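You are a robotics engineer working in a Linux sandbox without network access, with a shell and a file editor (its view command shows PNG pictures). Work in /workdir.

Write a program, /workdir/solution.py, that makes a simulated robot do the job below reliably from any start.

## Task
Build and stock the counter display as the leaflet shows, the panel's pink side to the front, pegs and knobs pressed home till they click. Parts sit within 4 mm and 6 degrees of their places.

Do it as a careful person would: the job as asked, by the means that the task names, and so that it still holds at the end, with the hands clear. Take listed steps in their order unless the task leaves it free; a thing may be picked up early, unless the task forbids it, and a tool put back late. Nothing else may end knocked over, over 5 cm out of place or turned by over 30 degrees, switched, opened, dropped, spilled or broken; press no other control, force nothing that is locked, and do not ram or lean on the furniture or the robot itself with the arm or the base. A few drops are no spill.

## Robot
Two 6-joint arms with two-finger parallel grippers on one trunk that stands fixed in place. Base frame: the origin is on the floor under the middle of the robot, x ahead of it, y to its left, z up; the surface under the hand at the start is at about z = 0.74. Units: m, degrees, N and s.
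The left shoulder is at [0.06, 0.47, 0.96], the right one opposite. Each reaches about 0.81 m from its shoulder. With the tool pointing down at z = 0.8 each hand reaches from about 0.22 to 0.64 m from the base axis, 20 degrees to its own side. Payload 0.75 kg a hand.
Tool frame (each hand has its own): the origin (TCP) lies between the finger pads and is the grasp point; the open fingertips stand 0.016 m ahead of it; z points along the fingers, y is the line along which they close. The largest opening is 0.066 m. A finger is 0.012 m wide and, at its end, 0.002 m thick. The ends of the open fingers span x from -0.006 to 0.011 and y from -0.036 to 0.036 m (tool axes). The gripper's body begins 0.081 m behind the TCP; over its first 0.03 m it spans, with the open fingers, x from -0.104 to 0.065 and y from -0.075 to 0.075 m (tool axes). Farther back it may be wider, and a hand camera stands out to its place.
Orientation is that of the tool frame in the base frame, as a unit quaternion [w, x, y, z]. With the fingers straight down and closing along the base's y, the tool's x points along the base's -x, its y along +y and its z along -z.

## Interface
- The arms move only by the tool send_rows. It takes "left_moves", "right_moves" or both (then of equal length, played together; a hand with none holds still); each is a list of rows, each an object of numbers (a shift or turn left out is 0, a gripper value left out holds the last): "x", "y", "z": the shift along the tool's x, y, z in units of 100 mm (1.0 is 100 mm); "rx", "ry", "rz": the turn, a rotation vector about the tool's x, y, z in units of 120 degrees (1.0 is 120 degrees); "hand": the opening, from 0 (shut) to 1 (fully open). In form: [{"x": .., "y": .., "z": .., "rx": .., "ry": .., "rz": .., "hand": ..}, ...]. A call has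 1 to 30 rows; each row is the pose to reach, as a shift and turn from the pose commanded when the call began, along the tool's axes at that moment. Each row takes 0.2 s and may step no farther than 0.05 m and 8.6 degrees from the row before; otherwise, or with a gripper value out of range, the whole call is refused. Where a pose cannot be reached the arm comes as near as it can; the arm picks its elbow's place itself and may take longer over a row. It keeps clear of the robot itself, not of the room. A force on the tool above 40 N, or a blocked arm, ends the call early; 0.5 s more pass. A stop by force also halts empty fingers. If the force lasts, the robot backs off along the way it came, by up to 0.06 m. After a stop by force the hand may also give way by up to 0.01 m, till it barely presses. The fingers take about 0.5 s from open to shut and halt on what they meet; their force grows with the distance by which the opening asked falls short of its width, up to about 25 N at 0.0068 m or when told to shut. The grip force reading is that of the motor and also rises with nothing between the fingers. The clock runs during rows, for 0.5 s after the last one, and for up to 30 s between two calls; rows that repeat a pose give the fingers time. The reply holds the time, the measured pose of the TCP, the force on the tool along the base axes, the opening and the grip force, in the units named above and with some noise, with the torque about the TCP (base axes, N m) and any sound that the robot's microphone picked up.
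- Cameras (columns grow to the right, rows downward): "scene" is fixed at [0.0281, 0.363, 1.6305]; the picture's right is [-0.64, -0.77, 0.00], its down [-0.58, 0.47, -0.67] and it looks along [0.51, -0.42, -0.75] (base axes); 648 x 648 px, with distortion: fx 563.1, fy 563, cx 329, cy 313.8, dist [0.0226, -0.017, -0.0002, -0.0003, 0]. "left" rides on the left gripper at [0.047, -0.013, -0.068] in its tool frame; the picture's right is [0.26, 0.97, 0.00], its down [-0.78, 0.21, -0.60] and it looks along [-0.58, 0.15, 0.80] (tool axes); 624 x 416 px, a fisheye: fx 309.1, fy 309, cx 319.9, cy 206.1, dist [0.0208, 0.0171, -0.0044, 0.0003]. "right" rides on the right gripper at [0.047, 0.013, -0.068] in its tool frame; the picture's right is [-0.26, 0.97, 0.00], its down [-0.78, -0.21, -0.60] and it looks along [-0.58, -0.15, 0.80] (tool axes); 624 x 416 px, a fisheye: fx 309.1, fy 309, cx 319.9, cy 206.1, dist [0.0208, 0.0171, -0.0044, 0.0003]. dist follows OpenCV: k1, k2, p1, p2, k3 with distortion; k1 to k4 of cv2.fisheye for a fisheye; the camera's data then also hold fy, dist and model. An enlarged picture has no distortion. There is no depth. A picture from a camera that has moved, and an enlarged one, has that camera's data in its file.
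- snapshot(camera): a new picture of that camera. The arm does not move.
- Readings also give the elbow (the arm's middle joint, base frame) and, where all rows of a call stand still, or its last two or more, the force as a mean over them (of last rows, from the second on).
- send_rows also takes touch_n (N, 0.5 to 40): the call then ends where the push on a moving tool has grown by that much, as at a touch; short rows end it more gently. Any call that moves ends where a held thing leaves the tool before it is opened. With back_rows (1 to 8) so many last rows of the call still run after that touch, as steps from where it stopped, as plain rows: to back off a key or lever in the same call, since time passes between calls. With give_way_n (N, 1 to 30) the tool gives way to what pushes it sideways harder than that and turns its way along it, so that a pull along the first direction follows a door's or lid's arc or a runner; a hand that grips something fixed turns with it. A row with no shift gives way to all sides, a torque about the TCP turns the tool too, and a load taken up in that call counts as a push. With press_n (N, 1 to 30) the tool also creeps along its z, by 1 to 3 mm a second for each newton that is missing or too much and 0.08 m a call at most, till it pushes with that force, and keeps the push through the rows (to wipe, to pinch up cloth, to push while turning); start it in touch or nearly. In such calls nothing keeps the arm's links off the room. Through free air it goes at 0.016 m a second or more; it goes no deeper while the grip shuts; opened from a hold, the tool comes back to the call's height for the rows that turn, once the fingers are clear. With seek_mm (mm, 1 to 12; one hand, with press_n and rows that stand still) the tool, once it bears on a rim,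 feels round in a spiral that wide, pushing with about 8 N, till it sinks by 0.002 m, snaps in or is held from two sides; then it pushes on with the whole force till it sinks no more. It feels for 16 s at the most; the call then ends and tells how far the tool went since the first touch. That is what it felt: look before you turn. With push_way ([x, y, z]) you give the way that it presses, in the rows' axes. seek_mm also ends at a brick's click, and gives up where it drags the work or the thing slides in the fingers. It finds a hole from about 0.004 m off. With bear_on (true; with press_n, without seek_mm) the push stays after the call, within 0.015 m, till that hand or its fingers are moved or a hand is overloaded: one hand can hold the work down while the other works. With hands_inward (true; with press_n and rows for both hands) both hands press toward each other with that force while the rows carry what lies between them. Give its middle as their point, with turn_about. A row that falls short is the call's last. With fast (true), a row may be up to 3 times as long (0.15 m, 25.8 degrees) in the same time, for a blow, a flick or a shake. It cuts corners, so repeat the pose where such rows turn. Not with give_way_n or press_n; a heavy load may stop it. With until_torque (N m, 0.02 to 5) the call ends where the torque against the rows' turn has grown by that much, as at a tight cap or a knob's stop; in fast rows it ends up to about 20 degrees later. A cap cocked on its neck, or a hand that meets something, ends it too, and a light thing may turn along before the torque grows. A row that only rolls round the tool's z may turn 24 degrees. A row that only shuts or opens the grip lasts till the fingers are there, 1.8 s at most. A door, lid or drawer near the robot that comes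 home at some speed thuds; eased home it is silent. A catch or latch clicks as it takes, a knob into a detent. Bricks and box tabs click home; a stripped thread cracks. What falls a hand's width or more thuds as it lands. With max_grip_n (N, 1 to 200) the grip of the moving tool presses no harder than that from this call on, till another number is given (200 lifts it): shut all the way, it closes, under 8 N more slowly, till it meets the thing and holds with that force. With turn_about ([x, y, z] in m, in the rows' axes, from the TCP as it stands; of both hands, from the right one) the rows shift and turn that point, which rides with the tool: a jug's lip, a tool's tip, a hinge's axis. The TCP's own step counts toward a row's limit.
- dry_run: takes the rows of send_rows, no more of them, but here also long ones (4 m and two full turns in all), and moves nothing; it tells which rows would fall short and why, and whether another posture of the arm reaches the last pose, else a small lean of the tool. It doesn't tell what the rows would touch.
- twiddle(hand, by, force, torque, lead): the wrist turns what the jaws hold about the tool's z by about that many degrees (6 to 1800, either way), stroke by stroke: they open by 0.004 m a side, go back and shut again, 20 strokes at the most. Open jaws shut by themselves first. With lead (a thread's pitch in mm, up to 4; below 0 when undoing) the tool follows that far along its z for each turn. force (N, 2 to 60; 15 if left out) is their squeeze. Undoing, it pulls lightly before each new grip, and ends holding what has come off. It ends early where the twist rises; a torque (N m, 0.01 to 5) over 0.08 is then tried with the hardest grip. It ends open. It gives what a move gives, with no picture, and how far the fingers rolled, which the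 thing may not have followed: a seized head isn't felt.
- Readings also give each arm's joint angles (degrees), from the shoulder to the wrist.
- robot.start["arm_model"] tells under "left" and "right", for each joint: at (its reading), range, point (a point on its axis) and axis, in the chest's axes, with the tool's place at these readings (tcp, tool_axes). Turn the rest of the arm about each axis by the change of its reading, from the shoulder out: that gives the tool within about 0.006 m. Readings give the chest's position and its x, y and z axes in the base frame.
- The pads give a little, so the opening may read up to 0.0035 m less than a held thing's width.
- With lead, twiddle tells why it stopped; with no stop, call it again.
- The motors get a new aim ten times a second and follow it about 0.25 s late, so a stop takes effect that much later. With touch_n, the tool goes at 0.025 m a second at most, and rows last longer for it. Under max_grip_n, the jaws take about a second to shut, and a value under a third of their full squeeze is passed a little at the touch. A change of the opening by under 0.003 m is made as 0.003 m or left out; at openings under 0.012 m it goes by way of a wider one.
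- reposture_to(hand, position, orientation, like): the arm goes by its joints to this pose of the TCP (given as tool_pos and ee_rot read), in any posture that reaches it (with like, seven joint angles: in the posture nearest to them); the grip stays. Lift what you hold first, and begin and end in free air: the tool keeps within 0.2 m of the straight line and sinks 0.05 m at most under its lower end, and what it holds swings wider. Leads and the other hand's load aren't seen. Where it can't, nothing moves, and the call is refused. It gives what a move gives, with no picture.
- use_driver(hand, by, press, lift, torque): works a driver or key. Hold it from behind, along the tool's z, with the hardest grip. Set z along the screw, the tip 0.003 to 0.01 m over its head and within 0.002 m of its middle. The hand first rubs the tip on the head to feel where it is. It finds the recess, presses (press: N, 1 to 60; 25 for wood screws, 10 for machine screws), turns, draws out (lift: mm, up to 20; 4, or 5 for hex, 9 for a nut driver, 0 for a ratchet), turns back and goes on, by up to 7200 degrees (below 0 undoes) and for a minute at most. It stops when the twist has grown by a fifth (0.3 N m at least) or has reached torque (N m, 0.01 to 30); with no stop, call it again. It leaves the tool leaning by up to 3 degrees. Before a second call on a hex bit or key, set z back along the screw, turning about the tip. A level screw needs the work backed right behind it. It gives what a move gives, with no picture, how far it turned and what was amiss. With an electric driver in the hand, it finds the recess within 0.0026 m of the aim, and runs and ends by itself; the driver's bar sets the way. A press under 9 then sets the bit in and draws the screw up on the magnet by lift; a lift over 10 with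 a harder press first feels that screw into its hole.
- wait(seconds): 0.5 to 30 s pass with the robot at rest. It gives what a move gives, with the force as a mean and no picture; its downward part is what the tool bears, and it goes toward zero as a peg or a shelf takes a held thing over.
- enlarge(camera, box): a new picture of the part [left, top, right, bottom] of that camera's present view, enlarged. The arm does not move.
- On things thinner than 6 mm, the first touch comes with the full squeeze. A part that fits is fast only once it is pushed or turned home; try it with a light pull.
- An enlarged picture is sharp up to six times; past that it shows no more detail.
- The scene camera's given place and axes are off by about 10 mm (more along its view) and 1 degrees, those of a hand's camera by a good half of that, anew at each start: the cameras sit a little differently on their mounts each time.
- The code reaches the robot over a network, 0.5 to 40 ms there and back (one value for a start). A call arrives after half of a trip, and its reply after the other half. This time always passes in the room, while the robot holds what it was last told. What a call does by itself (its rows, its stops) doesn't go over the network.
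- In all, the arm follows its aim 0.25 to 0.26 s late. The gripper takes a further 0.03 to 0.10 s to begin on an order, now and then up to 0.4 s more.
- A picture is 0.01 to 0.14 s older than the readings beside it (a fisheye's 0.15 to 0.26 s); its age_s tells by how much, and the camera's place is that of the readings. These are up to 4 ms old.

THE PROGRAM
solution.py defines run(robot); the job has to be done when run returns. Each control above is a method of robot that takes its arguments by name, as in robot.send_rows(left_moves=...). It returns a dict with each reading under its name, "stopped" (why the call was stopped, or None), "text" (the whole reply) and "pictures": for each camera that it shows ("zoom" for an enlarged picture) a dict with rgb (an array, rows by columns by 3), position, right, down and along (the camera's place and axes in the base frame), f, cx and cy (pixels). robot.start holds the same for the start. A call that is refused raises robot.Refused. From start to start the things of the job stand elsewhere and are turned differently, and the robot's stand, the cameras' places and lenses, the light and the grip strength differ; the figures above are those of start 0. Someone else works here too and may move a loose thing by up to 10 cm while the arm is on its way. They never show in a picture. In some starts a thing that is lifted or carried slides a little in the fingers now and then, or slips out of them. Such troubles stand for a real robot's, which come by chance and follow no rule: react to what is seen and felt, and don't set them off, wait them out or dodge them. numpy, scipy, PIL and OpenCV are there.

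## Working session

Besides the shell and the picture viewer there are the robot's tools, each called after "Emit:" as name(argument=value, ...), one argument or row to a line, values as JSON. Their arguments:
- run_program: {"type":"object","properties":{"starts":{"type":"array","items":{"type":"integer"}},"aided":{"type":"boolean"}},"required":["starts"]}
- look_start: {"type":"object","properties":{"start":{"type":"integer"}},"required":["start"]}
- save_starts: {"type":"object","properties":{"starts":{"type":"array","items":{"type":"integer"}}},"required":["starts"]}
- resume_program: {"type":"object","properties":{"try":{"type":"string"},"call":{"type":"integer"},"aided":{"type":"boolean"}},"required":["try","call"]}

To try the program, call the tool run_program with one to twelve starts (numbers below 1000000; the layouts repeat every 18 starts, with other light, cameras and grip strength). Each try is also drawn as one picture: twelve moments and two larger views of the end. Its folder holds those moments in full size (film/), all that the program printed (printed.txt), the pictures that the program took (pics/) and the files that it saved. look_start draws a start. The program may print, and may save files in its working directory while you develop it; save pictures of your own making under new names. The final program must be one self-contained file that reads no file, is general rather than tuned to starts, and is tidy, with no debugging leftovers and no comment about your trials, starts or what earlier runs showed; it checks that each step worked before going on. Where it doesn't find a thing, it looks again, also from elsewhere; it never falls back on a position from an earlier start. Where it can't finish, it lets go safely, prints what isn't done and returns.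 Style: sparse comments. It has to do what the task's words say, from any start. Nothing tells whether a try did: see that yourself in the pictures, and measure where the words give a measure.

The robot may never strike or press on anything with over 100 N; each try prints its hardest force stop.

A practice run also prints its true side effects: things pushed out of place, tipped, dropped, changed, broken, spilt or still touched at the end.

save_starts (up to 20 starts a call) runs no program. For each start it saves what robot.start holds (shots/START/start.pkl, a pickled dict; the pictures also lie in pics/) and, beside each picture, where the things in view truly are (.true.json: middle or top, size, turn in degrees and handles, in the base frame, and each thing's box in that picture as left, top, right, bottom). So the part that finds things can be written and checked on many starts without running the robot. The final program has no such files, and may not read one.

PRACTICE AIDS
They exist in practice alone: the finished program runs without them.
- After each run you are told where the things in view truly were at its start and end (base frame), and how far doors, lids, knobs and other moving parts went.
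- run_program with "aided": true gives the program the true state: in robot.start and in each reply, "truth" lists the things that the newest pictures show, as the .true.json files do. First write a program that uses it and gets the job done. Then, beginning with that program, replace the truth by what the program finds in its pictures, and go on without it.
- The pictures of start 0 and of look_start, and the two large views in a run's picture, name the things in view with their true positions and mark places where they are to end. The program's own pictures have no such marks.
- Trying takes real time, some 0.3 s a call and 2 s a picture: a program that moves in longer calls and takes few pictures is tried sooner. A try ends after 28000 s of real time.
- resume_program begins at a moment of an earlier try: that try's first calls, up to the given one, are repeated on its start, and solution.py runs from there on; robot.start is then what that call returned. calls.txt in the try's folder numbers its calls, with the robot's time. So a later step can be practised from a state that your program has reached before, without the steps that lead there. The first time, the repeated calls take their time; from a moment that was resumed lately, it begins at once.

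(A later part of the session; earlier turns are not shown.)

Emit:
run_program(
  starts=[36,37,40,43,45,47,49,50],
)

```text
start 36: the program ran to its end; ended at 1724 s after 964 calls; force stops 0; side effects: none; picture: runs/068_start36/film.png
truly, at the start (base frame, m): display base middle [0.605, -0.134, 0.757], turned -91.0 degrees; grooved post middle [0.555, 0.28, 0.854], turned -180.0 degrees; grooved post middle [0.555, 0.21, 0.854], turned -180.0 degrees; pink peg panel middle [0.746, 0.2, 0.81], turned -90.0 degrees; header sign middle [0.695, 0.2, 0.769], turned -90.0 degrees; red hair tie card middle [0.625, -0.442, 0.784], turned -90.0 degrees; yellow hair tie card middle [0.565, -0.358, 0.784], turned -90.0 degrees; blue hair tie card middle [0.625, -0.358, 0.784], turned -90.0 degrees; purple hair tie card middle [0.565, -0.442, 0.784], turned -90.0 degrees; black elastics tub middle [0.466, 0.053, 0.761], turned 86.0 degrees; orange elastics tub middle [0.322, -0.303, 0.761], turned 94.0 degrees; green elastics tub middle [0.43, -0.168, 0.761], turned 79.0 degrees; pink post knob middle [0.505, 0.294, 0.752], turned -87.0 degrees; pink post knob middle [0.532, 0.142, 0.754], turned 82.0 degrees; display peg middle [0.466, -0.331, 0.761], turned -90.0 degrees; display peg middle [0.466, -0.377, 0.761], turned -90.0 degrees
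truly, at the end (base frame, m): display base middle [0.335, 0.012, 0.757], turned -87.0 degrees; grooved post middle [0.376, 0.156, 0.858], turned -87.0 degrees; grooved post middle [0.39, -0.128, 0.858], turned 93.0 degrees; pink peg panel middle [0.383, 0.016, 0.84], turned -87.0 degrees; header sign middle [0.383, 0.015, 0.931], turned -87.0 degrees; red hair tie card middle [0.351, 0.107, 0.857], turned -86.0 degrees; yellow hair tie card middle [0.355, 0.046, 0.857], turned -86.0 degrees; blue hair tie card middle [0.357, -0.016, 0.856], turned -87.0 degrees; purple hair tie card middle [0.361, -0.078, 0.858], turned -86.0 degrees; black elastics tub middle [0.292, 0.083, 0.783], turned -62.0 degrees; orange elastics tub middle [0.295, 0.008, 0.783], turned -174.0 degrees; green elastics tub middle [0.299, -0.064, 0.783], turned 107.0 degrees; pink post knob middle [0.376, 0.159, 0.973], turned -143.0 degrees; pink post knob middle [0.39, -0.131, 0.973], turned -110.0 degrees; display peg middle [0.354, 0.107, 0.887], turned -86.0 degrees; display peg middle [0.356, 0.046, 0.887], turned -85.0 degrees
True

start 37: the program ran to its end; ended at 1802 s after 1087 calls; force stops 1, the hardest at 40 N; side effects: none; picture: runs/068_start37/film.png
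truly, at the start (base frame, m): display base middle [0.576, -0.11, 0.757], turned -88.0 degrees; grooved post middle [0.555, 0.28, 0.854], turned -180.0 degrees; grooved post middle [0.555, 0.21, 0.854], turned -180.0 degrees; pink peg panel middle [0.746, 0.2, 0.81], turned -90.0 degrees; header sign middle [0.695, 0.2, 0.769], turned -90.0 degrees; red hair tie card middle [0.625, -0.442, 0.784], turned -90.0 degrees; yellow hair tie card middle [0.565, -0.358, 0.784], turned -90.0 degrees; blue hair tie card middle [0.625, -0.358, 0.784], turned -90.0 degrees; purple hair tie card middle [0.565, -0.442, 0.784], turned -90.0 degrees; black elastics tub middle [0.281, -0.275, 0.761], turned -179.0 degrees; orange elastics tub middle [0.363, -0.17, 0.761], turned -69.0 degrees; green elastics tub middle [0.403, -0.005, 0.761], turned -31.0 degrees; pink post knob middle [0.475, 0.348, 0.754], turned -40.0 degrees; pink post knob middle [0.522, 0.101, 0.752], turned 23.0 degrees; display peg middle [0.466, -0.331, 0.761], turned -90.0 degrees; display peg middle [0.466, -0.377, 0.761], turned -90.0 degrees
truly, at the end (base frame, m): display base middle [0.352, 0.011, 0.757], turned -83.0 degrees; grooved post middle [0.382, 0.158, 0.858], turned -83.0 degrees; grooved post middle [0.417, -0.124, 0.858], turned 98.0 degrees; pink peg panel middle [0.399, 0.018, 0.84], turned -83.0 degrees; header sign middle [0.399, 0.017, 0.931], turned -83.0 degrees; red hair tie card middle [0.361, 0.107, 0.856], turned -82.0 degrees; yellow hair tie card middle [0.368, 0.046, 0.858], turned -81.0 degrees; blue hair tie card middle [0.378, -0.015, 0.857], turned -82.0 degrees; purple hair tie card middle [0.385, -0.078, 0.856], turned -83.0 degrees; black elastics tub middle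 [0.303, 0.079, 0.783], turned -43.0 degrees; orange elastics tub middle [0.312, 0.006, 0.783], turned 69.0 degrees; green elastics tub middle [0.323, -0.07, 0.783], turned -73.0 degrees; pink post knob middle [0.382, 0.161, 0.973], turned 71.0 degrees; pink post knob middle [0.418, -0.127, 0.973], turned 93.0 degrees; display peg middle [0.363, 0.107, 0.886], turned -80.0 degrees; display peg middle [0.371, 0.046, 0.888], turned -82.0 degrees
True

start 40: the program ran to its end; ended at 1664 s after 973 calls; force stops 1, the hardest at 40 N; side effects: none; picture: runs/068_start40/film.png
truly, at the start (base frame, m): display base middle [0.416, -0.096, 0.757], turned 19.0 degrees; grooved post middle [0.555, 0.28, 0.854], turned -180.0 degrees; grooved post middle [0.555, 0.21, 0.854], turned -180.0 degrees; pink peg panel middle [0.746, 0.2, 0.81], turned -90.0 degrees; header sign middle [0.695, 0.2, 0.769], turned -90.0 degrees; red hair tie card middle [0.625, -0.442, 0.784], turned -90.0 degrees; yellow hair tie card middle [0.565, -0.358, 0.784], turned -90.0 degrees; blue hair tie card middle [0.625, -0.358, 0.784], turned -90.0 degrees; purple hair tie card middle [0.565, -0.442, 0.784], turned -90.0 degrees; orange elastics tub middle [0.388, 0.1, 0.761], turned 110.0 degrees; green elastics tub middle [0.541, 0.079, 0.761], turned -23.0 degrees; pink post knob middle [0.479, 0.28, 0.756], turned -3.0 degrees; pink post knob middle [0.45, 0.068, 0.752], turned -13.0 degrees; display peg middle [0.466, -0.331, 0.761], turned -90.0 degrees; display peg middle [0.466, -0.377, 0.761], turned -90.0 degrees; display peg middle [0.466, -0.423, 0.761], turned -90.0 degrees
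truly, at the end (base frame, m): display base middle [0.346, 0.012, 0.757], turned -87.0 degrees; grooved post middle [0.386, 0.157, 0.859], turned -87.0 degrees; grooved post middle [0.402, -0.127, 0.858], turned 94.0 degrees; pink peg panel middle [0.394, 0.014, 0.84], turned -87.0 degrees; header sign middle [0.394, 0.014, 0.931], turned -87.0 degrees; red hair tie card middle [0.362, 0.106, 0.857], turned -85.0 degrees; yellow hair tie card middle [0.364, 0.044, 0.857], turned -85.0 degrees; blue hair tie card middle [0.368, -0.018, 0.857], turned -86.0 degrees; purple hair tie card middle [0.374, -0.08, 0.857], turned -87.0 degrees; black elastics tub middle [0.304, 0.086, 0.783], turned 171.0 degrees; orange elastics tub middle [0.307, 0.009, 0.783], turned -98.0 degrees; green elastics tub middle [0.31, -0.065, 0.783], turned -131.0 degrees; pink post knob middle [0.385, 0.16, 0.973], turned -70.0 degrees; pink post knob middle [0.402, -0.13, 0.973], turned 177.0 degrees; display peg middle [0.363, 0.106, 0.887], turned -85.0 degrees; display peg middle [0.367, 0.044, 0.888], turned -86.0 degrees
True

start 43: the program ran to its end; ended at 804 s after 390 calls; force stops 0; side effects: none; picture: runs/068_start43/film.png
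truly, at the start (base frame, m): display base middle [0.593, -0.125, 0.757], turned -93.0 degrees; grooved post middle [0.555, 0.28, 0.854], turned -180.0 degrees; grooved post middle [0.555, 0.21, 0.854], turned -180.0 degrees; pink peg panel middle [0.746, 0.2, 0.81], turned -90.0 degrees; header sign middle [0.695, 0.2, 0.769], turned -90.0 degrees; red hair tie card middle [0.625, -0.442, 0.784], turned -90.0 degrees; yellow hair tie card middle [0.565, -0.358, 0.784], turned -90.0 degrees; blue hair tie card middle [0.625, -0.358, 0.784], turned -90.0 degrees; purple hair tie card middle [0.565, -0.442, 0.784], turned -90.0 degrees; black elastics tub middle [0.414, -0.186, 0.761], turned -135.0 degrees; orange elastics tub middle [0.426, -0.077, 0.761], turned 47.0 degrees; green elastics tub middle [0.57, 0.105, 0.761], turned 68.0 degrees; pink post knob middle [0.457, 0.251, 0.76], turned -91.0 degrees; pink post knob middle [0.457, 0.197, 0.76], turned -93.0 degrees; display peg middle [0.466, -0.331, 0.761], turned -90.0 degrees; display peg middle [0.466, -0.377, 0.761], turned -90.0 degrees
truly, at the end (base frame, m): display base middle [0.593, -0.125, 0.757], turned -93.0 degrees; grooved post middle [0.555, 0.28, 0.854], turned -180.0 degrees; grooved post middle [0.555, 0.21, 0.854], turned -180.0 degrees; pink peg panel middle [0.746, 0.2, 0.81], turned -90.0 degrees; header sign middle [0.695, 0.2, 0.769], turned -90.0 degrees; red hair tie card middle [0.625, -0.442, 0.784], turned -90.0 degrees; yellow hair tie card middle [0.565, -0.358, 0.784], turned -90.0 degrees; blue hair tie card middle [0.625, -0.358, 0.784], turned -90.0 degrees; purple hair tie card middle [0.565, -0.442, 0.784], turned -90.0 degrees; black elastics tub middle [0.414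, -0.186, 0.761], turned -135.0 degrees; orange elastics tub middle [0.426, -0.077, 0.761], turned 47.0 degrees; green elastics tub middle [0.57, 0.105, 0.761], turned 68.0 degrees; pink post knob middle [0.457, 0.251, 0.76], turned -91.0 degrees; pink post knob middle [0.457, 0.197, 0.76], turned -93.0 degrees; display peg middle [0.466, -0.331, 0.761], turned -90.0 degrees; display peg middle [0.466, -0.377, 0.761], turned -90.0 degrees
FAILED findingtheparts lib.Trouble: given up after 5 tries
False

start 45: the program ran to its end; ended at 2224 s after 1397 calls; force stops 17, the hardest at 40 N; side effects: none; picture: runs/068_start45/film.png
truly, at the start (base frame, m): display base middle [0.64, -0.129, 0.757], turned 98.0 degrees; grooved post middle [0.555, 0.28, 0.854], turned -180.0 degrees; grooved post middle [0.555, 0.21, 0.854], turned -180.0 degrees; pink peg panel middle [0.746, 0.2, 0.81], turned -90.0 degrees; header sign middle [0.695, 0.2, 0.769], turned -90.0 degrees; red hair tie card middle [0.625, -0.442, 0.784], turned -90.0 degrees; yellow hair tie card middle [0.565, -0.358, 0.784], turned -90.0 degrees; blue hair tie card middle [0.625, -0.358, 0.784], turned -90.0 degrees; purple hair tie card middle [0.565, -0.442, 0.784], turned -90.0 degrees; black elastics tub middle [0.516, 0.097, 0.761], turned -58.0 degrees; orange elastics tub middle [0.503, -0.26, 0.761], turned -177.0 degrees; green elastics tub middle [0.375, -0.324, 0.761], turned 89.0 degrees; pink post knob middle [0.402, 0.293, 0.752], turned 83.0 degrees; pink post knob middle [0.458, 0.104, 0.752], turned -138.0 degrees; display peg middle [0.466, -0.331, 0.761], turned -90.0 degrees; display peg middle [0.466, -0.377, 0.761], turned -90.0 degrees
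truly, at the end (base frame, m): display base middle [0.338, 0.006, 0.757], turned -87.0 degrees; grooved post middle [0.377, 0.15, 0.859], turned -87.0 degrees; grooved post middle [0.394, -0.133, 0.858], turned 93.0 degrees; pink peg panel middle [0.386, 0.009, 0.84], turned -87.0 degrees; header sign middle [0.385, 0.009, 0.931], turned -87.0 degrees; red hair tie card middle [0.355, 0.1, 0.857], turned -85.0 degrees; yellow hair tie card middle [0.353, 0.039, 0.857], turned -86.0 degrees; blue hair tie card middle [0.361, -0.024, 0.857], turned -86.0 degrees; purple hair tie card middle [0.366, -0.086, 0.857], turned -86.0 degrees; black elastics tub middle [0.292, 0.079, 0.783], turned -166.0 degrees; orange elastics tub middle [0.297, 0.004, 0.783], turned -83.0 degrees; green elastics tub middle [0.303, -0.072, 0.783], turned 142.0 degrees; pink post knob middle [0.377, 0.153, 0.973], turned 114.0 degrees; pink post knob middle [0.394, -0.136, 0.973], turned 99.0 degrees; display peg middle [0.355, 0.101, 0.887], turned -85.0 degrees; display peg middle [0.359, 0.039, 0.887], turned -85.0 degrees
True

start 47: the program ran to its end; ended at 1939 s after 1243 calls; force stops 4, the hardest at 40 N; side effects: none; picture: runs/068_start47/film.png
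truly, at the start (base frame, m): display base middle [0.354, -0.033, 0.757], turned -180.0 degrees; grooved post middle [0.555, 0.28, 0.854], turned -180.0 degrees; grooved post middle [0.555, 0.21, 0.854], turned -180.0 degrees; pink peg panel middle [0.746, 0.2, 0.81], turned -90.0 degrees; header sign middle [0.695, 0.2, 0.769], turned -90.0 degrees; red hair tie card middle [0.625, -0.442, 0.784], turned -90.0 degrees; yellow hair tie card middle [0.565, -0.358, 0.784], turned -90.0 degrees; blue hair tie card middle [0.625, -0.358, 0.784], turned -90.0 degrees; purple hair tie card middle [0.565, -0.442, 0.784], turned -90.0 degrees; black elastics tub middle [0.362, 0.131, 0.761], turned 100.0 degrees; orange elastics tub middle [0.392, -0.16, 0.761], turned 13.0 degrees; green elastics tub middle [0.615, 0.18, 0.761], turned 121.0 degrees; pink post knob middle [0.504, 0.343, 0.754], turned 42.0 degrees; pink post knob middle [0.464, 0.235, 0.76], turned 71.0 degrees; display peg middle [0.466, -0.331, 0.761], turned -90.0 degrees; display peg middle [0.466, -0.377, 0.761], turned -90.0 degrees
truly, at the end (base frame, m): display base middle [0.35, 0.013, 0.757], turned -90.0 degrees; grooved post middle [0.399, 0.155, 0.858], turned -90.0 degrees; grooved post middle [0.397, -0.13, 0.858], turned 90.0 degrees; pink peg panel middle [0.398, 0.014, 0.84], turned -90.0 degrees; header sign middle [0.398, 0.012, 0.931], turned -90.0 degrees; red hair tie card middle [0.369, 0.108, 0.856], turned -90.0 degrees; yellow hair tie card middle [0.37, 0.045, 0.857], turned -90.0 degrees; blue hair tie card middle [0.37, -0.016, 0.857], turned -91.0 degrees; purple hair tie card middle [0.37, -0.08, 0.858], turned -89.0 degrees; black elastics tub middle [0.31, 0.087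, 0.783], turned -91.0 degrees; orange elastics tub middle [0.311, 0.012, 0.783], turned 81.0 degrees; green elastics tub middle [0.309, -0.063, 0.783], turned 111.0 degrees; pink post knob middle [0.399, 0.158, 0.973], turned -77.0 degrees; pink post knob middle [0.397, -0.133, 0.973], turned 79.0 degrees; display peg middle [0.372, 0.108, 0.886], turned -80.0 degrees; display peg middle [0.373, 0.045, 0.887], turned -88.0 degrees
True

start 49: the program ran to its end; ended at 1710 s after 1055 calls; force stops 1, the hardest at 40 N; side effects: none; picture: runs/068_start49/film.png
truly, at the start (base frame, m): display base middle [0.547, -0.081, 0.757], turned -74.0 degrees; grooved post middle [0.555, 0.28, 0.854], turned -180.0 degrees; grooved post middle [0.555, 0.21, 0.854], turned -180.0 degrees; pink peg panel middle [0.746, 0.2, 0.81], turned -90.0 degrees; header sign middle [0.695, 0.2, 0.769], turned -90.0 degrees; red hair tie card middle [0.625, -0.442, 0.784], turned -90.0 degrees; yellow hair tie card middle [0.565, -0.358, 0.784], turned -90.0 degrees; blue hair tie card middle [0.625, -0.358, 0.784], turned -90.0 degrees; purple hair tie card middle [0.565, -0.442, 0.784], turned -90.0 degrees; black elastics tub middle [0.348, -0.373, 0.761], turned 83.0 degrees; orange elastics tub middle [0.344, -0.209, 0.761], turned -3.0 degrees; green elastics tub middle [0.358, -0.065, 0.761], turned -90.0 degrees; pink post knob middle [0.378, 0.301, 0.752], turned -71.0 degrees; pink post knob middle [0.443, 0.202, 0.76], turned 103.0 degrees; display peg middle [0.466, -0.331, 0.761], turned -90.0 degrees; display peg middle [0.466, -0.377, 0.761], turned -90.0 degrees
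truly, at the end (base frame, m): display base middle [0.343, 0.013, 0.757], turned -88.0 degrees; grooved post middle [0.385, 0.158, 0.859], turned -88.0 degrees; grooved post middle [0.398, -0.127, 0.858], turned 93.0 degrees; pink peg panel middle [0.391, 0.017, 0.84], turned -87.0 degrees; header sign middle [0.391, 0.015, 0.931], turned -87.0 degrees; red hair tie card middle [0.36, 0.109, 0.857], turned -85.0 degrees; yellow hair tie card middle [0.362, 0.046, 0.857], turned -86.0 degrees; blue hair tie card middle [0.366, -0.016, 0.857], turned -86.0 degrees; purple hair tie card middle [0.368, -0.077, 0.857], turned -87.0 degrees; black elastics tub middle [0.301, 0.086, 0.783], turned -145.0 degrees; orange elastics tub middle [0.305, 0.011, 0.783], turned 169.0 degrees; green elastics tub middle [0.307, -0.065, 0.783], turned -119.0 degrees; pink post knob middle [0.384, 0.161, 0.973], turned -39.0 degrees; pink post knob middle [0.398, -0.13, 0.973], turned -37.0 degrees; display peg middle [0.361, 0.109, 0.887], turned -86.0 degrees; display peg middle [0.364, 0.047, 0.887], turned -86.0 degrees
True

start 50: the program ran to its end; ended at 1622 s after 958 calls; force stops 0; side effects: none; picture: runs/068_start50/film.png
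truly, at the start (base frame, m): display base middle [0.579, -0.111, 0.757], turned -82.0 degrees; grooved post middle [0.555, 0.28, 0.854], turned -180.0 degrees; grooved post middle [0.555, 0.21, 0.854], turned -180.0 degrees; pink peg panel middle [0.746, 0.2, 0.81], turned -90.0 degrees; header sign middle [0.695, 0.2, 0.769], turned -90.0 degrees; red hair tie card middle [0.625, -0.442, 0.784], turned -90.0 degrees; yellow hair tie card middle [0.565, -0.358, 0.784], turned -90.0 degrees; blue hair tie card middle [0.625, -0.358, 0.784], turned -90.0 degrees; purple hair tie card middle [0.565, -0.442, 0.784], turned -90.0 degrees; black elastics tub middle [0.321, -0.28, 0.761], turned 92.0 degrees; orange elastics tub middle [0.714, -0.351, 0.761], turned -6.0 degrees; green elastics tub middle [0.338, 0.09, 0.761], turned 44.0 degrees; pink post knob middle [0.466, 0.296, 0.755], turned -70.0 degrees; pink post knob middle [0.589, 0.118, 0.752], turned 162.0 degrees; display peg middle [0.466, -0.331, 0.761], turned -90.0 degrees; display peg middle [0.466, -0.377, 0.761], turned -90.0 degrees
truly, at the end (base frame, m): display base middle [0.341, 0.013, 0.757], turned -88.0 degrees; grooved post middle [0.383, 0.157, 0.859], turned -88.0 degrees; grooved post middle [0.395, -0.127, 0.858], turned 92.0 degrees; pink peg panel middle [0.389, 0.017, 0.84], turned -88.0 degrees; header sign middle [0.389, 0.014, 0.931], turned -88.0 degrees; red hair tie card middle [0.357, 0.108, 0.857], turned -86.0 degrees; yellow hair tie card middle [0.361, 0.046, 0.857], turned -85.0 degrees; blue hair tie card middle [0.362, -0.015, 0.856], turned -87.0 degrees; purple hair tie card middle [0.365, -0.077, 0.857], turned -87.0 degrees; black elastics tub middle [0.299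, 0.088, 0.783], turned -178.0 degrees; orange elastics tub middle [0.301, 0.013, 0.783], turned -14.0 degrees; green elastics tub middle [0.303, -0.065, 0.783], turned -144.0 degrees; pink post knob middle [0.383, 0.16, 0.973], turned 133.0 degrees; pink post knob middle [0.395, -0.13, 0.973], turned 111.0 degrees; display peg middle [0.359, 0.109, 0.887], turned -87.0 degrees; display peg middle [0.362, 0.046, 0.887], turned -86.0 degrees
True
```

```bash
cd /workdir; ./st 068 14; wc -l src/*.py
```

```text
== runs/068_start36 True | STEP drawingback t=1714.6 03:59:07 calls 964
   findingtheparts: ends peg [284.78 0.82 164.90 0.41] [2.2 -0.3 0.1][-0.2 0.9 0.0]
   findingtheparts: ends post [461.34 0.90 330.43 0.79] [1.1 0.3 0.4][-0.1 -0.2 0.2]
   peg4: no free way for the left arm
== runs/068_start37 True | STEP drawingback t=1791.9 03:58:51 calls 1087
   findingtheparts: ends peg [417.47 0.88 103.99 0.30] [2.9 1.0 0.0][-2.3 2.5 -0.0]
   findingtheparts: ends post [240.60 0.76 158.21 0.35] [0.6 -1.4 -0.5][0.1 0.1 -0.1]
   peg4: the peg is not to be seen in the hand
   rightknob: the knob does not go in
#521 {'right': 1} [0.3851, -0.0671, 0.9131] F[6.1, 8.2, 3.3] w0.0086 g33.1 stops so far: 1 stopped in row 1 (left hand): the arm was blocked; the commanded pose is now the measured one
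#775 {'left': 1} [0.6904, 0.2369, 0.7986] F[-7.9, 0.8, 0.4] w0.0052 g32.7 stops so far: 2, the hardest at 40 N stopped in row 1 (left hand): the force on the tool passed its limit at 40 N 
== runs/068_start40 True | STEP drawingback t=1654.3 03:55:29 calls 973
   findingtheparts: ends peg [444.84 0.90 184.31 0.38] [1.7 0.2 -1.1][-0.7 2.0 0.0]
   findingtheparts: ends post [389.86 0.80 295.30 0.72] [-0.1 2.1 0.2][0.3 0.4 -14.0]
#297 {'left': 1} [0.7254, 0.2049, 0.885] F[-14.6, 4.4, -1.7] w0.0081 g33.1 stops so far: 1, the hardest at 40 N stopped in row 1 (left hand): the force on the tool passed its limit at 40 N 
== runs/068_start43 False | STEP findingtheparts t=0.0 03:27:24 calls 390
   findingtheparts: missing: ['orange tub']
   findingtheparts: missing: ['orange tub']
   findingtheparts: missing: ['orange tub']
   findingtheparts: not found: orange tub
   findingtheparts: missing: ['orange tub']
   findingtheparts: missing: ['orange tub']
   findingtheparts: missing: ['orange tub']
   findingtheparts: not found: orange tub
   findingtheparts: missing: ['orange tub']
   findingtheparts: missing: ['orange tub']
   findingtheparts: missing: ['orange tub']
   findingtheparts: not found: orange tub
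   findingtheparts: missing: ['orange tub']
   findingtheparts: missing: ['orange tub']
   findingtheparts: missing: ['orange tub']
   findingtheparts: not found: orange tub
   findingtheparts: missing: ['orange tub']
   findingtheparts: missing: ['orange tub']
   findingtheparts: missing: ['orange tub']
   findingtheparts: not found: orange tub
   findingtheparts: lib.Trouble: given up after 5 tries
== runs/068_start45 True | STEP drawingback t=2214.6 04:04:56 calls 1397
   findingtheparts: ends peg [282.63 0.88 32.35 0.08] [1.5 0.5 2.2][-0.8 2.6 0.0]
   findingtheparts: ends post [390.73 0.77 217.16 0.39] [0.8 1.6 -1.0][-0.2 -0.1 0.2]
   placingthebase: the black tub is not where it was
   rightpost: the post does not go home
   panel: the panel does not go home
   peg1: the fingers missed the peg
   peg1: the fingers missed the peg
   peg1: the fingers missed the peg
   peg2: the fingers missed the peg
   peg2: the fingers missed the peg
   peg2: the fingers missed the peg
   lastlook: the knob is not seen at its place
#185 {'right': 7} [0.2828, -0.0486, 0.7742] F[-1.9, 1.9, -4.6] w0.0143 g31.5 stops so far: 1, the hardest at 40 N stopped in row 4 (right hand): the force on the tool passed its limit at 40 N 
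#482 {'right': 2} [0.4565, -0.3213, 0.7722] F[-4.1, 0.0, 5.7] w0.0229 g0.1 stops so far: 2, the hardest at 40 N stopped in row 2 (right hand): the force on the tool passed its limit at 40 N 
#541 {'right': 2} [0.458, -0.3242, 0.7696] F[-1.1, -0.9, -2.2] w0.0242 g0.4 stops so far: 3, the hardest at 40 N stopped in row 2 (right hand): the force on the tool passed its limit at 40 N 
#554 {'right': 2} [0.4581, -0.3233, 0.7719] F[-2.1, -0.4, 2.8] w0.0251 g1.5 stops so far: 4, the hardest at 40 N stopped in row 2 (right hand): the force on the tool passed its limit at 40 N 
#583 {'right': 1} [0.458, -0.3235, 0.7695] F[-2.5, -1.2, 2.1] w0.0279 g0.8 stops so far: 5, the hardest at 40 N stopped in row 1 (right hand): the force on the tool passed its limit at 40 N 
#594 {'right': 2} [0.4582, -0.3233, 0.7721] F[-2.4, -1.2, 3.8] w0.0242 g0.0 stops so far: 6, the hardest at 40 N stopped in row 2 (right hand): the force on the tool passed its limit at 40 N 
#673 {'right': 2} [0.4586, -0.3706, 0.7717] F[-2.4, -0.7, 5.8] w0.0232 g0.2 stops so far: 7, the hardest at 40 N stopped in row 2 (right hand): the force on the tool passed its limit at 40 N 
#697 {'right': 2} [0.4583, -0.3694, 0.7696] F[-2.0, -0.4, -1.2] w0.0242 g0.1 stops so far: 8, the hardest at 40 N stopped in row 2 (right hand): the force on the tool passed its limit at 40 N 
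#710 {'right': 2} [0.4583, -0.3696, 0.7718] F[-3.7, -0.2, 5.7] w0.0232 g0.0 stops so far: 9, the hardest at 40 N stopped in row 2 (right hand): the force on the tool passed its limit at 40 N 
#738 {'right': 2} [0.4583, -0.371, 0.7694] F[-1.6, -0.1, -0.2] w0.0242 g0.2 stops so far: 10, the hardest at 40 N stopped in row 2 (right hand): the force on the tool passed its limit at 40 N 
#749 {'right': 2} [0.4575, -0.3705, 0.7717] F[-2.1, -1.4, 4.6] w0.0236 g0.0 stops so far: 11, the hardest at 40 N stopped in row 2 (right hand): the force on the tool passed its limit at 40 N 
#753 {'right': 2} [0.4575, -0.3714, 0.7718] F[-2.1, -1.0, 5.2] w0.0232 g0.1 stops so far: 12, the hardest at 40 N stopped in row 2 (right hand): the force on the tool passed its limit at 40 N 
#760 {'right': 2} [0.4578, -0.371, 0.7718] F[-2.9, -0.9, 4.8] w0.0232 g0.1 stops so far: 13, the hardest at 40 N stopped in row 2 (right hand): the force on the tool passed its limit at 40 N 
#764 {'right': 2} [0.4585, -0.3712, 0.7719] F[-2.7, -0.9, 5.5] w0.0232 g0.1 stops so far: 14, the hardest at 40 N stopped in row 2 (right hand): the force on the tool passed its limit at 40 N 
== runs/068_start47 True | STEP drawingback t=1930.1 04:01:24 calls 1243
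   findingtheparts: ends peg [394.40 0.92 179.85 0.42] [2.4 -0.5 -0.2][-0.6 0.1 -0.0]
   findingtheparts: ends post [460.47 0.87 305.03 0.80] [0.3 -1.0 -0.3][0.0 0.1 -0.1]
   peg2: the peg does not click
   peg2: the peg does not click
   leftknob: the knob is not where it was
   lastlook: the knob is not seen at its place
#295 {'left': 1} [0.713, 0.2089, 0.8985] F[4.5, -1.6, 0.5] w0.0053 g32.8 stops so far: 1, the hardest at 40 N stopped in row 1 (left hand): the force on the tool passed its limit at 40 N 
#296 {'left': 1} [0.7103, 0.2074, 0.8967] F[-9.6, 1.5, -1.2] w0.005 g33.5 stops so far: 2, the hardest at 40 N stopped in row 1 (left hand): the force on the tool passed its limit at 40 N 
#478 {'right': 3} [0.3652, 0.0395, 0.905] F[-0.8, -0.4, 0.0] w0.0084 g33.7 stops so far: 3, the hardest at 40 N stopped in row 3 (right hand): the force on the tool passed its limit at 40 N 
#1014 {'left': 1} [0.684, 0.2089, 0.793] F[1.8, -0.6, 1.4] w0.0056 g32.6 stops so far: 4, the hardest at 40 N stopped in row 1 (left hand): the force on the tool passed its limit at 40 N 
== runs/068_start49 True | STEP drawingback t=1700.8 03:57:24 calls 1055
   findingtheparts: ends peg [387.04 0.87 213.85 0.53] [2.8 0.1 -0.2][-1.6 1.8 0.0]
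   findingtheparts: ends post [264.19 0.70 191.60 0.43] [-0.5 -0.5 -0.8][-0.0 0.1 -0.1]
   peg2: the peg does not click
#296 {'left': 1} [0.7154, 0.2172, 0.9037] F[-15.6, 3.3, -2.3] w0.0058 g26.9 stops so far: 1, the hardest at 40 N stopped in row 1 (left hand): the force on the tool passed its limit at 40 N 
== runs/068_start50 True | STEP drawingback t=1612.5 03:54:49 calls 958
   findingtheparts: ends peg [384.31 0.91 195.76 0.42] [1.9 0.0 -1.7][-1.8 2.0 0.0]
   findingtheparts: ends post [392.05 0.77 266.78 0.64] [-1.0 -0.5 -0.4][-0.7 -0.5 0.4]
   288 src/01_math.py
   119 src/02_parts.py
   228 src/03_vision.py
    95 src/04_belief.py
   157 src/05_arm.py
   274 src/06_motion.py
   202 src/07_looking.py
   290 src/08_finding.py
   180 src/09_handling.py
   263 src/10_base.py
   275 src/11_mating.py
   398 src/12_build.py
  2769 total
```

```bash
cd /workdir; ./lg 068_start43 | cut -c1-220 | head -60; ls runs/068_start43 runs/068_start43/ov | head -60
```

```text
STEP findingtheparts t=0.0 03:27:24
#1 reposture_to {'hand': 'right'} [0.3064, -0.1785, 1.0717] F[3.6, 3.5, 1.4] w0.066 g0.0
#2 {'right': 13} [0.2704, -0.45, 1.0695] F[6.0, -1.5, 2.9] w0.066 g0.1
#3 reposture_to {'hand': 'left'} [0.2873, 0.0393, 1.0467] F[-6.0, 11.0, -9.3] w0.066 g0.1
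#4 {'left': 20} [0.5034, 0.3979, 1.0464] F[-1.1, -0.5, -1.4] w0.066 g0.0
#6 {'left': 12} [0.4053, 0.1675, 1.1259] F[0.8, -2.0, 0.8] w0.066 g0.0
#8 {'left': 18} [0.3932, 0.136, 1.0669] F[12.6, -9.4, 7.4] w0.066 g0.1
#10 {'left': 10} [0.4373, 0.0868, 1.1] F[-16.3, 12.7, -13.1] w0.066 g0.1
#12 {'left': 15} [0.4139, 0.1034, 1.116] F[18.1, -13.2, 11.7] w0.066 g0.1
#13 {'left': 13} [0.4661, 0.0871, 1.075] F[14.0, -10.7, 9.1] w0.066 g0.0
#15 {'left': 18} [0.2713, 0.4498, 1.0701] F[4.6, -0.5, 2.3] w0.066 g0.1
#16 {'right': 16} [0.5041, -0.3994, 1.0465] F[1.4, 0.2, -0.3] w0.066 g0.1
#18 {'right': 12} [0.4057, -0.1674, 1.1249] F[3.5, 4.3, 2.1] w0.066 g0.0
#20 {'right': 18} [0.3924, -0.1365, 1.0681] F[-5.1, -3.8, -5.7] w0.066 g0.1
#22 {'right': 10} [0.4382, -0.0854, 1.099] F[14.0, 10.0, 8.3] w0.066 g0.0
#24 {'right': 15} [0.4156, -0.1031, 1.1142] F[16.4, 13.1, 10.6] w0.066 g0.2
#25 {'right': 13} [0.465, -0.089, 1.0788] F[2.0, -1.1, 0.3] w0.066 g0.1
#27 {'right': 18} [0.2711, -0.4499, 1.0712] F[1.7, -0.3, -1.6] w0.066 g0.0
missing: ['orange tub']
#28 {'right': 6} [0.264, -0.4531, 1.0688] F[-1.1, 0.5, -3.4] w0.066 g0.1
#29 {'left': 16} [0.4923, 0.3689, 1.0683] F[6.6, -1.3, 4.9] w0.066 g0.1
#31 {'left': 11} [0.3782, 0.1509, 1.1391] F[1.0, -1.7, 0.0] w0.066 g0.1
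#33 {'left': 17} [0.3858, 0.1375, 1.0946] F[-6.1, 4.6, -6.3] w0.066 g0.1
#35 {'left': 11} [0.4641, 0.1254, 1.1213] F[-18.0, 11.8, -13.8] w0.066 g0.1
#37 {'left': 15} [0.4389, 0.1407, 1.1339] F[19.9, -12.8, 14.0] w0.066 g0.2
#38 {'left': 15} [0.5061, 0.1477, 1.1022] F[1.1, -1.9, 0.1] w0.066 g0.1
#40 {'left': 17} [0.2689, 0.4417, 1.0692] F[3.5, -3.1, 0.5] w0.066 g0.0
#41 {'right': 17} [0.4986, -0.4009, 1.0718] F[-1.6, -0.5, -1.5] w0.066 g0.0
#43 {'right': 10} [0.4179, -0.1966, 1.1399] F[-2.5, -3.1, -4.9] w0.066 g0.0
#45 {'right': 15} [0.393, -0.1439, 1.0973] F[-6.6, -3.4, -6.6] w0.066 g0.1
#47 {'right': 13} [0.4311, -0.0912, 1.1349] F[-10.9, -7.1, -10.0] w0.066 g0.1
#49 {'right': 15} [0.4063, -0.1092, 1.1506] F[14.1, 8.7, 10.4] w0.066 g0.0
#50 {'right': 11} [0.4424, -0.0733, 1.1031] F[-5.5, -5.0, -7.1] w0.066 g0.1
#52 {'right': 18} [0.2635, -0.4538, 1.0673] F[0.5, -1.5, -0.8] w0.066 g0.0
missing: ['orange tub']
#53 reposture_to {'hand': 'right'} [0.2637, -0.4537, 1.0674] F[1.9, 0.3, 2.5] w0.066 g0.0
#54 {'right': 6} [0.2646, -0.4528, 1.0679] F[2.4, 2.1, 0.2] w0.066 g0.1
#55 {'left': 16} [0.4824, 0.3586, 1.0901] F[-13.6, 4.2, -10.2] w0.066 g0.1
#57 {'left': 10} [0.4167, 0.2092, 1.1833] F[-2.3, 3.8, -6.4] w0.066 g0.1
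#59 reposture_to {'hand': 'left'} [0.4167, 0.2092, 1.1835] F[-4.1, 5.5, -7.3] w0.066 g0.0
#60 {'left': 14} [0.3273, 0.0974, 1.1119] F[-0.2, -1.0, -1.7] w0.066 g0.0
#62 {'left': 12} [0.3365, 0.0279, 1.1658] F[14.9, -15.0, 14.2] w0.066 g0.2
#64 {'left': 15} [0.3142, 0.0495, 1.183] F[14.6, -11.8, 13.6] w0.066 g0.0
#65 {'left': 19} [0.4302, 0.0727, 1.1358] F[9.0, -7.0, 6.4] w0.066 g0.1
#67 {'left': 20} [0.2676, 0.4424, 1.0693] F[3.1, -1.1, 2.7] w0.066 g0.1
#68 {'right': 20} [0.4706, -0.3156, 1.0919] F[2.1, -0.5, 1.5] w0.066 g0.0
#70 {'right': 12} [0.3624, -0.1485, 1.1872] F[-1.0, -2.3, -3.5] w0.066 g0.1
#72 {'right': 17} [0.3088, -0.0813, 1.1359] F[-6.6, -4.1, -8.3] w0.066 g0.1
#74 {'right': 11} [0.3838, -0.0584, 1.1461] F[-3.5, -3.3, -4.0] w0.066 g0.0
#76 {'right': 15} [0.362, -0.0806, 1.1586] F[13.9, 13.5, 13.1] w0.066 g0.0
#77 {'right': 18} [0.4024, -0.0479, 1.1331] F[3.1, 3.9, 1.0] w0.066 g0.1
#79 {'right': 19} [0.2648, -0.4531, 1.0677] F[2.5, 0.4, -1.0] w0.066 g0.1
missing: ['orange tub']
not found: orange tub
#80 {'right': 6} [0.2644, -0.4534, 1.0673] F[-2.7, 0.9, -5.1] w0.066 g0.0
#81 {'left': 16} [0.5024, 0.3983, 1.0469] F[-14.9, 2.7, -9.6] w0.066 g0.1
#83 {'left': 12} [0.4055, 0.1663, 1.1253] F[0.1, 0.5, -0.5] w0.066 g0.0
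#85 {'left': 18} [0.3932, 0.1358, 1.0678] F[5.6, -3.2, 2.0] w0.066 g0.0
#87 {'left': 10} [0.4377, 0.0857, 1.099] F[17.7, -12.7, 11.7] w0.066 g0.2
#89 {'left': 15} [0.4139, 0.1028, 1.1191] F[16.1, -11.5, 12.5] w0.066 g0.1
runs/068_start43:
calls.txt
film
film.png
log.txt
moves.pkl
pics
printed.txt
solution.py
sv.pklls: cannot access 'runs/068_start43/ov': No such file or directory
```

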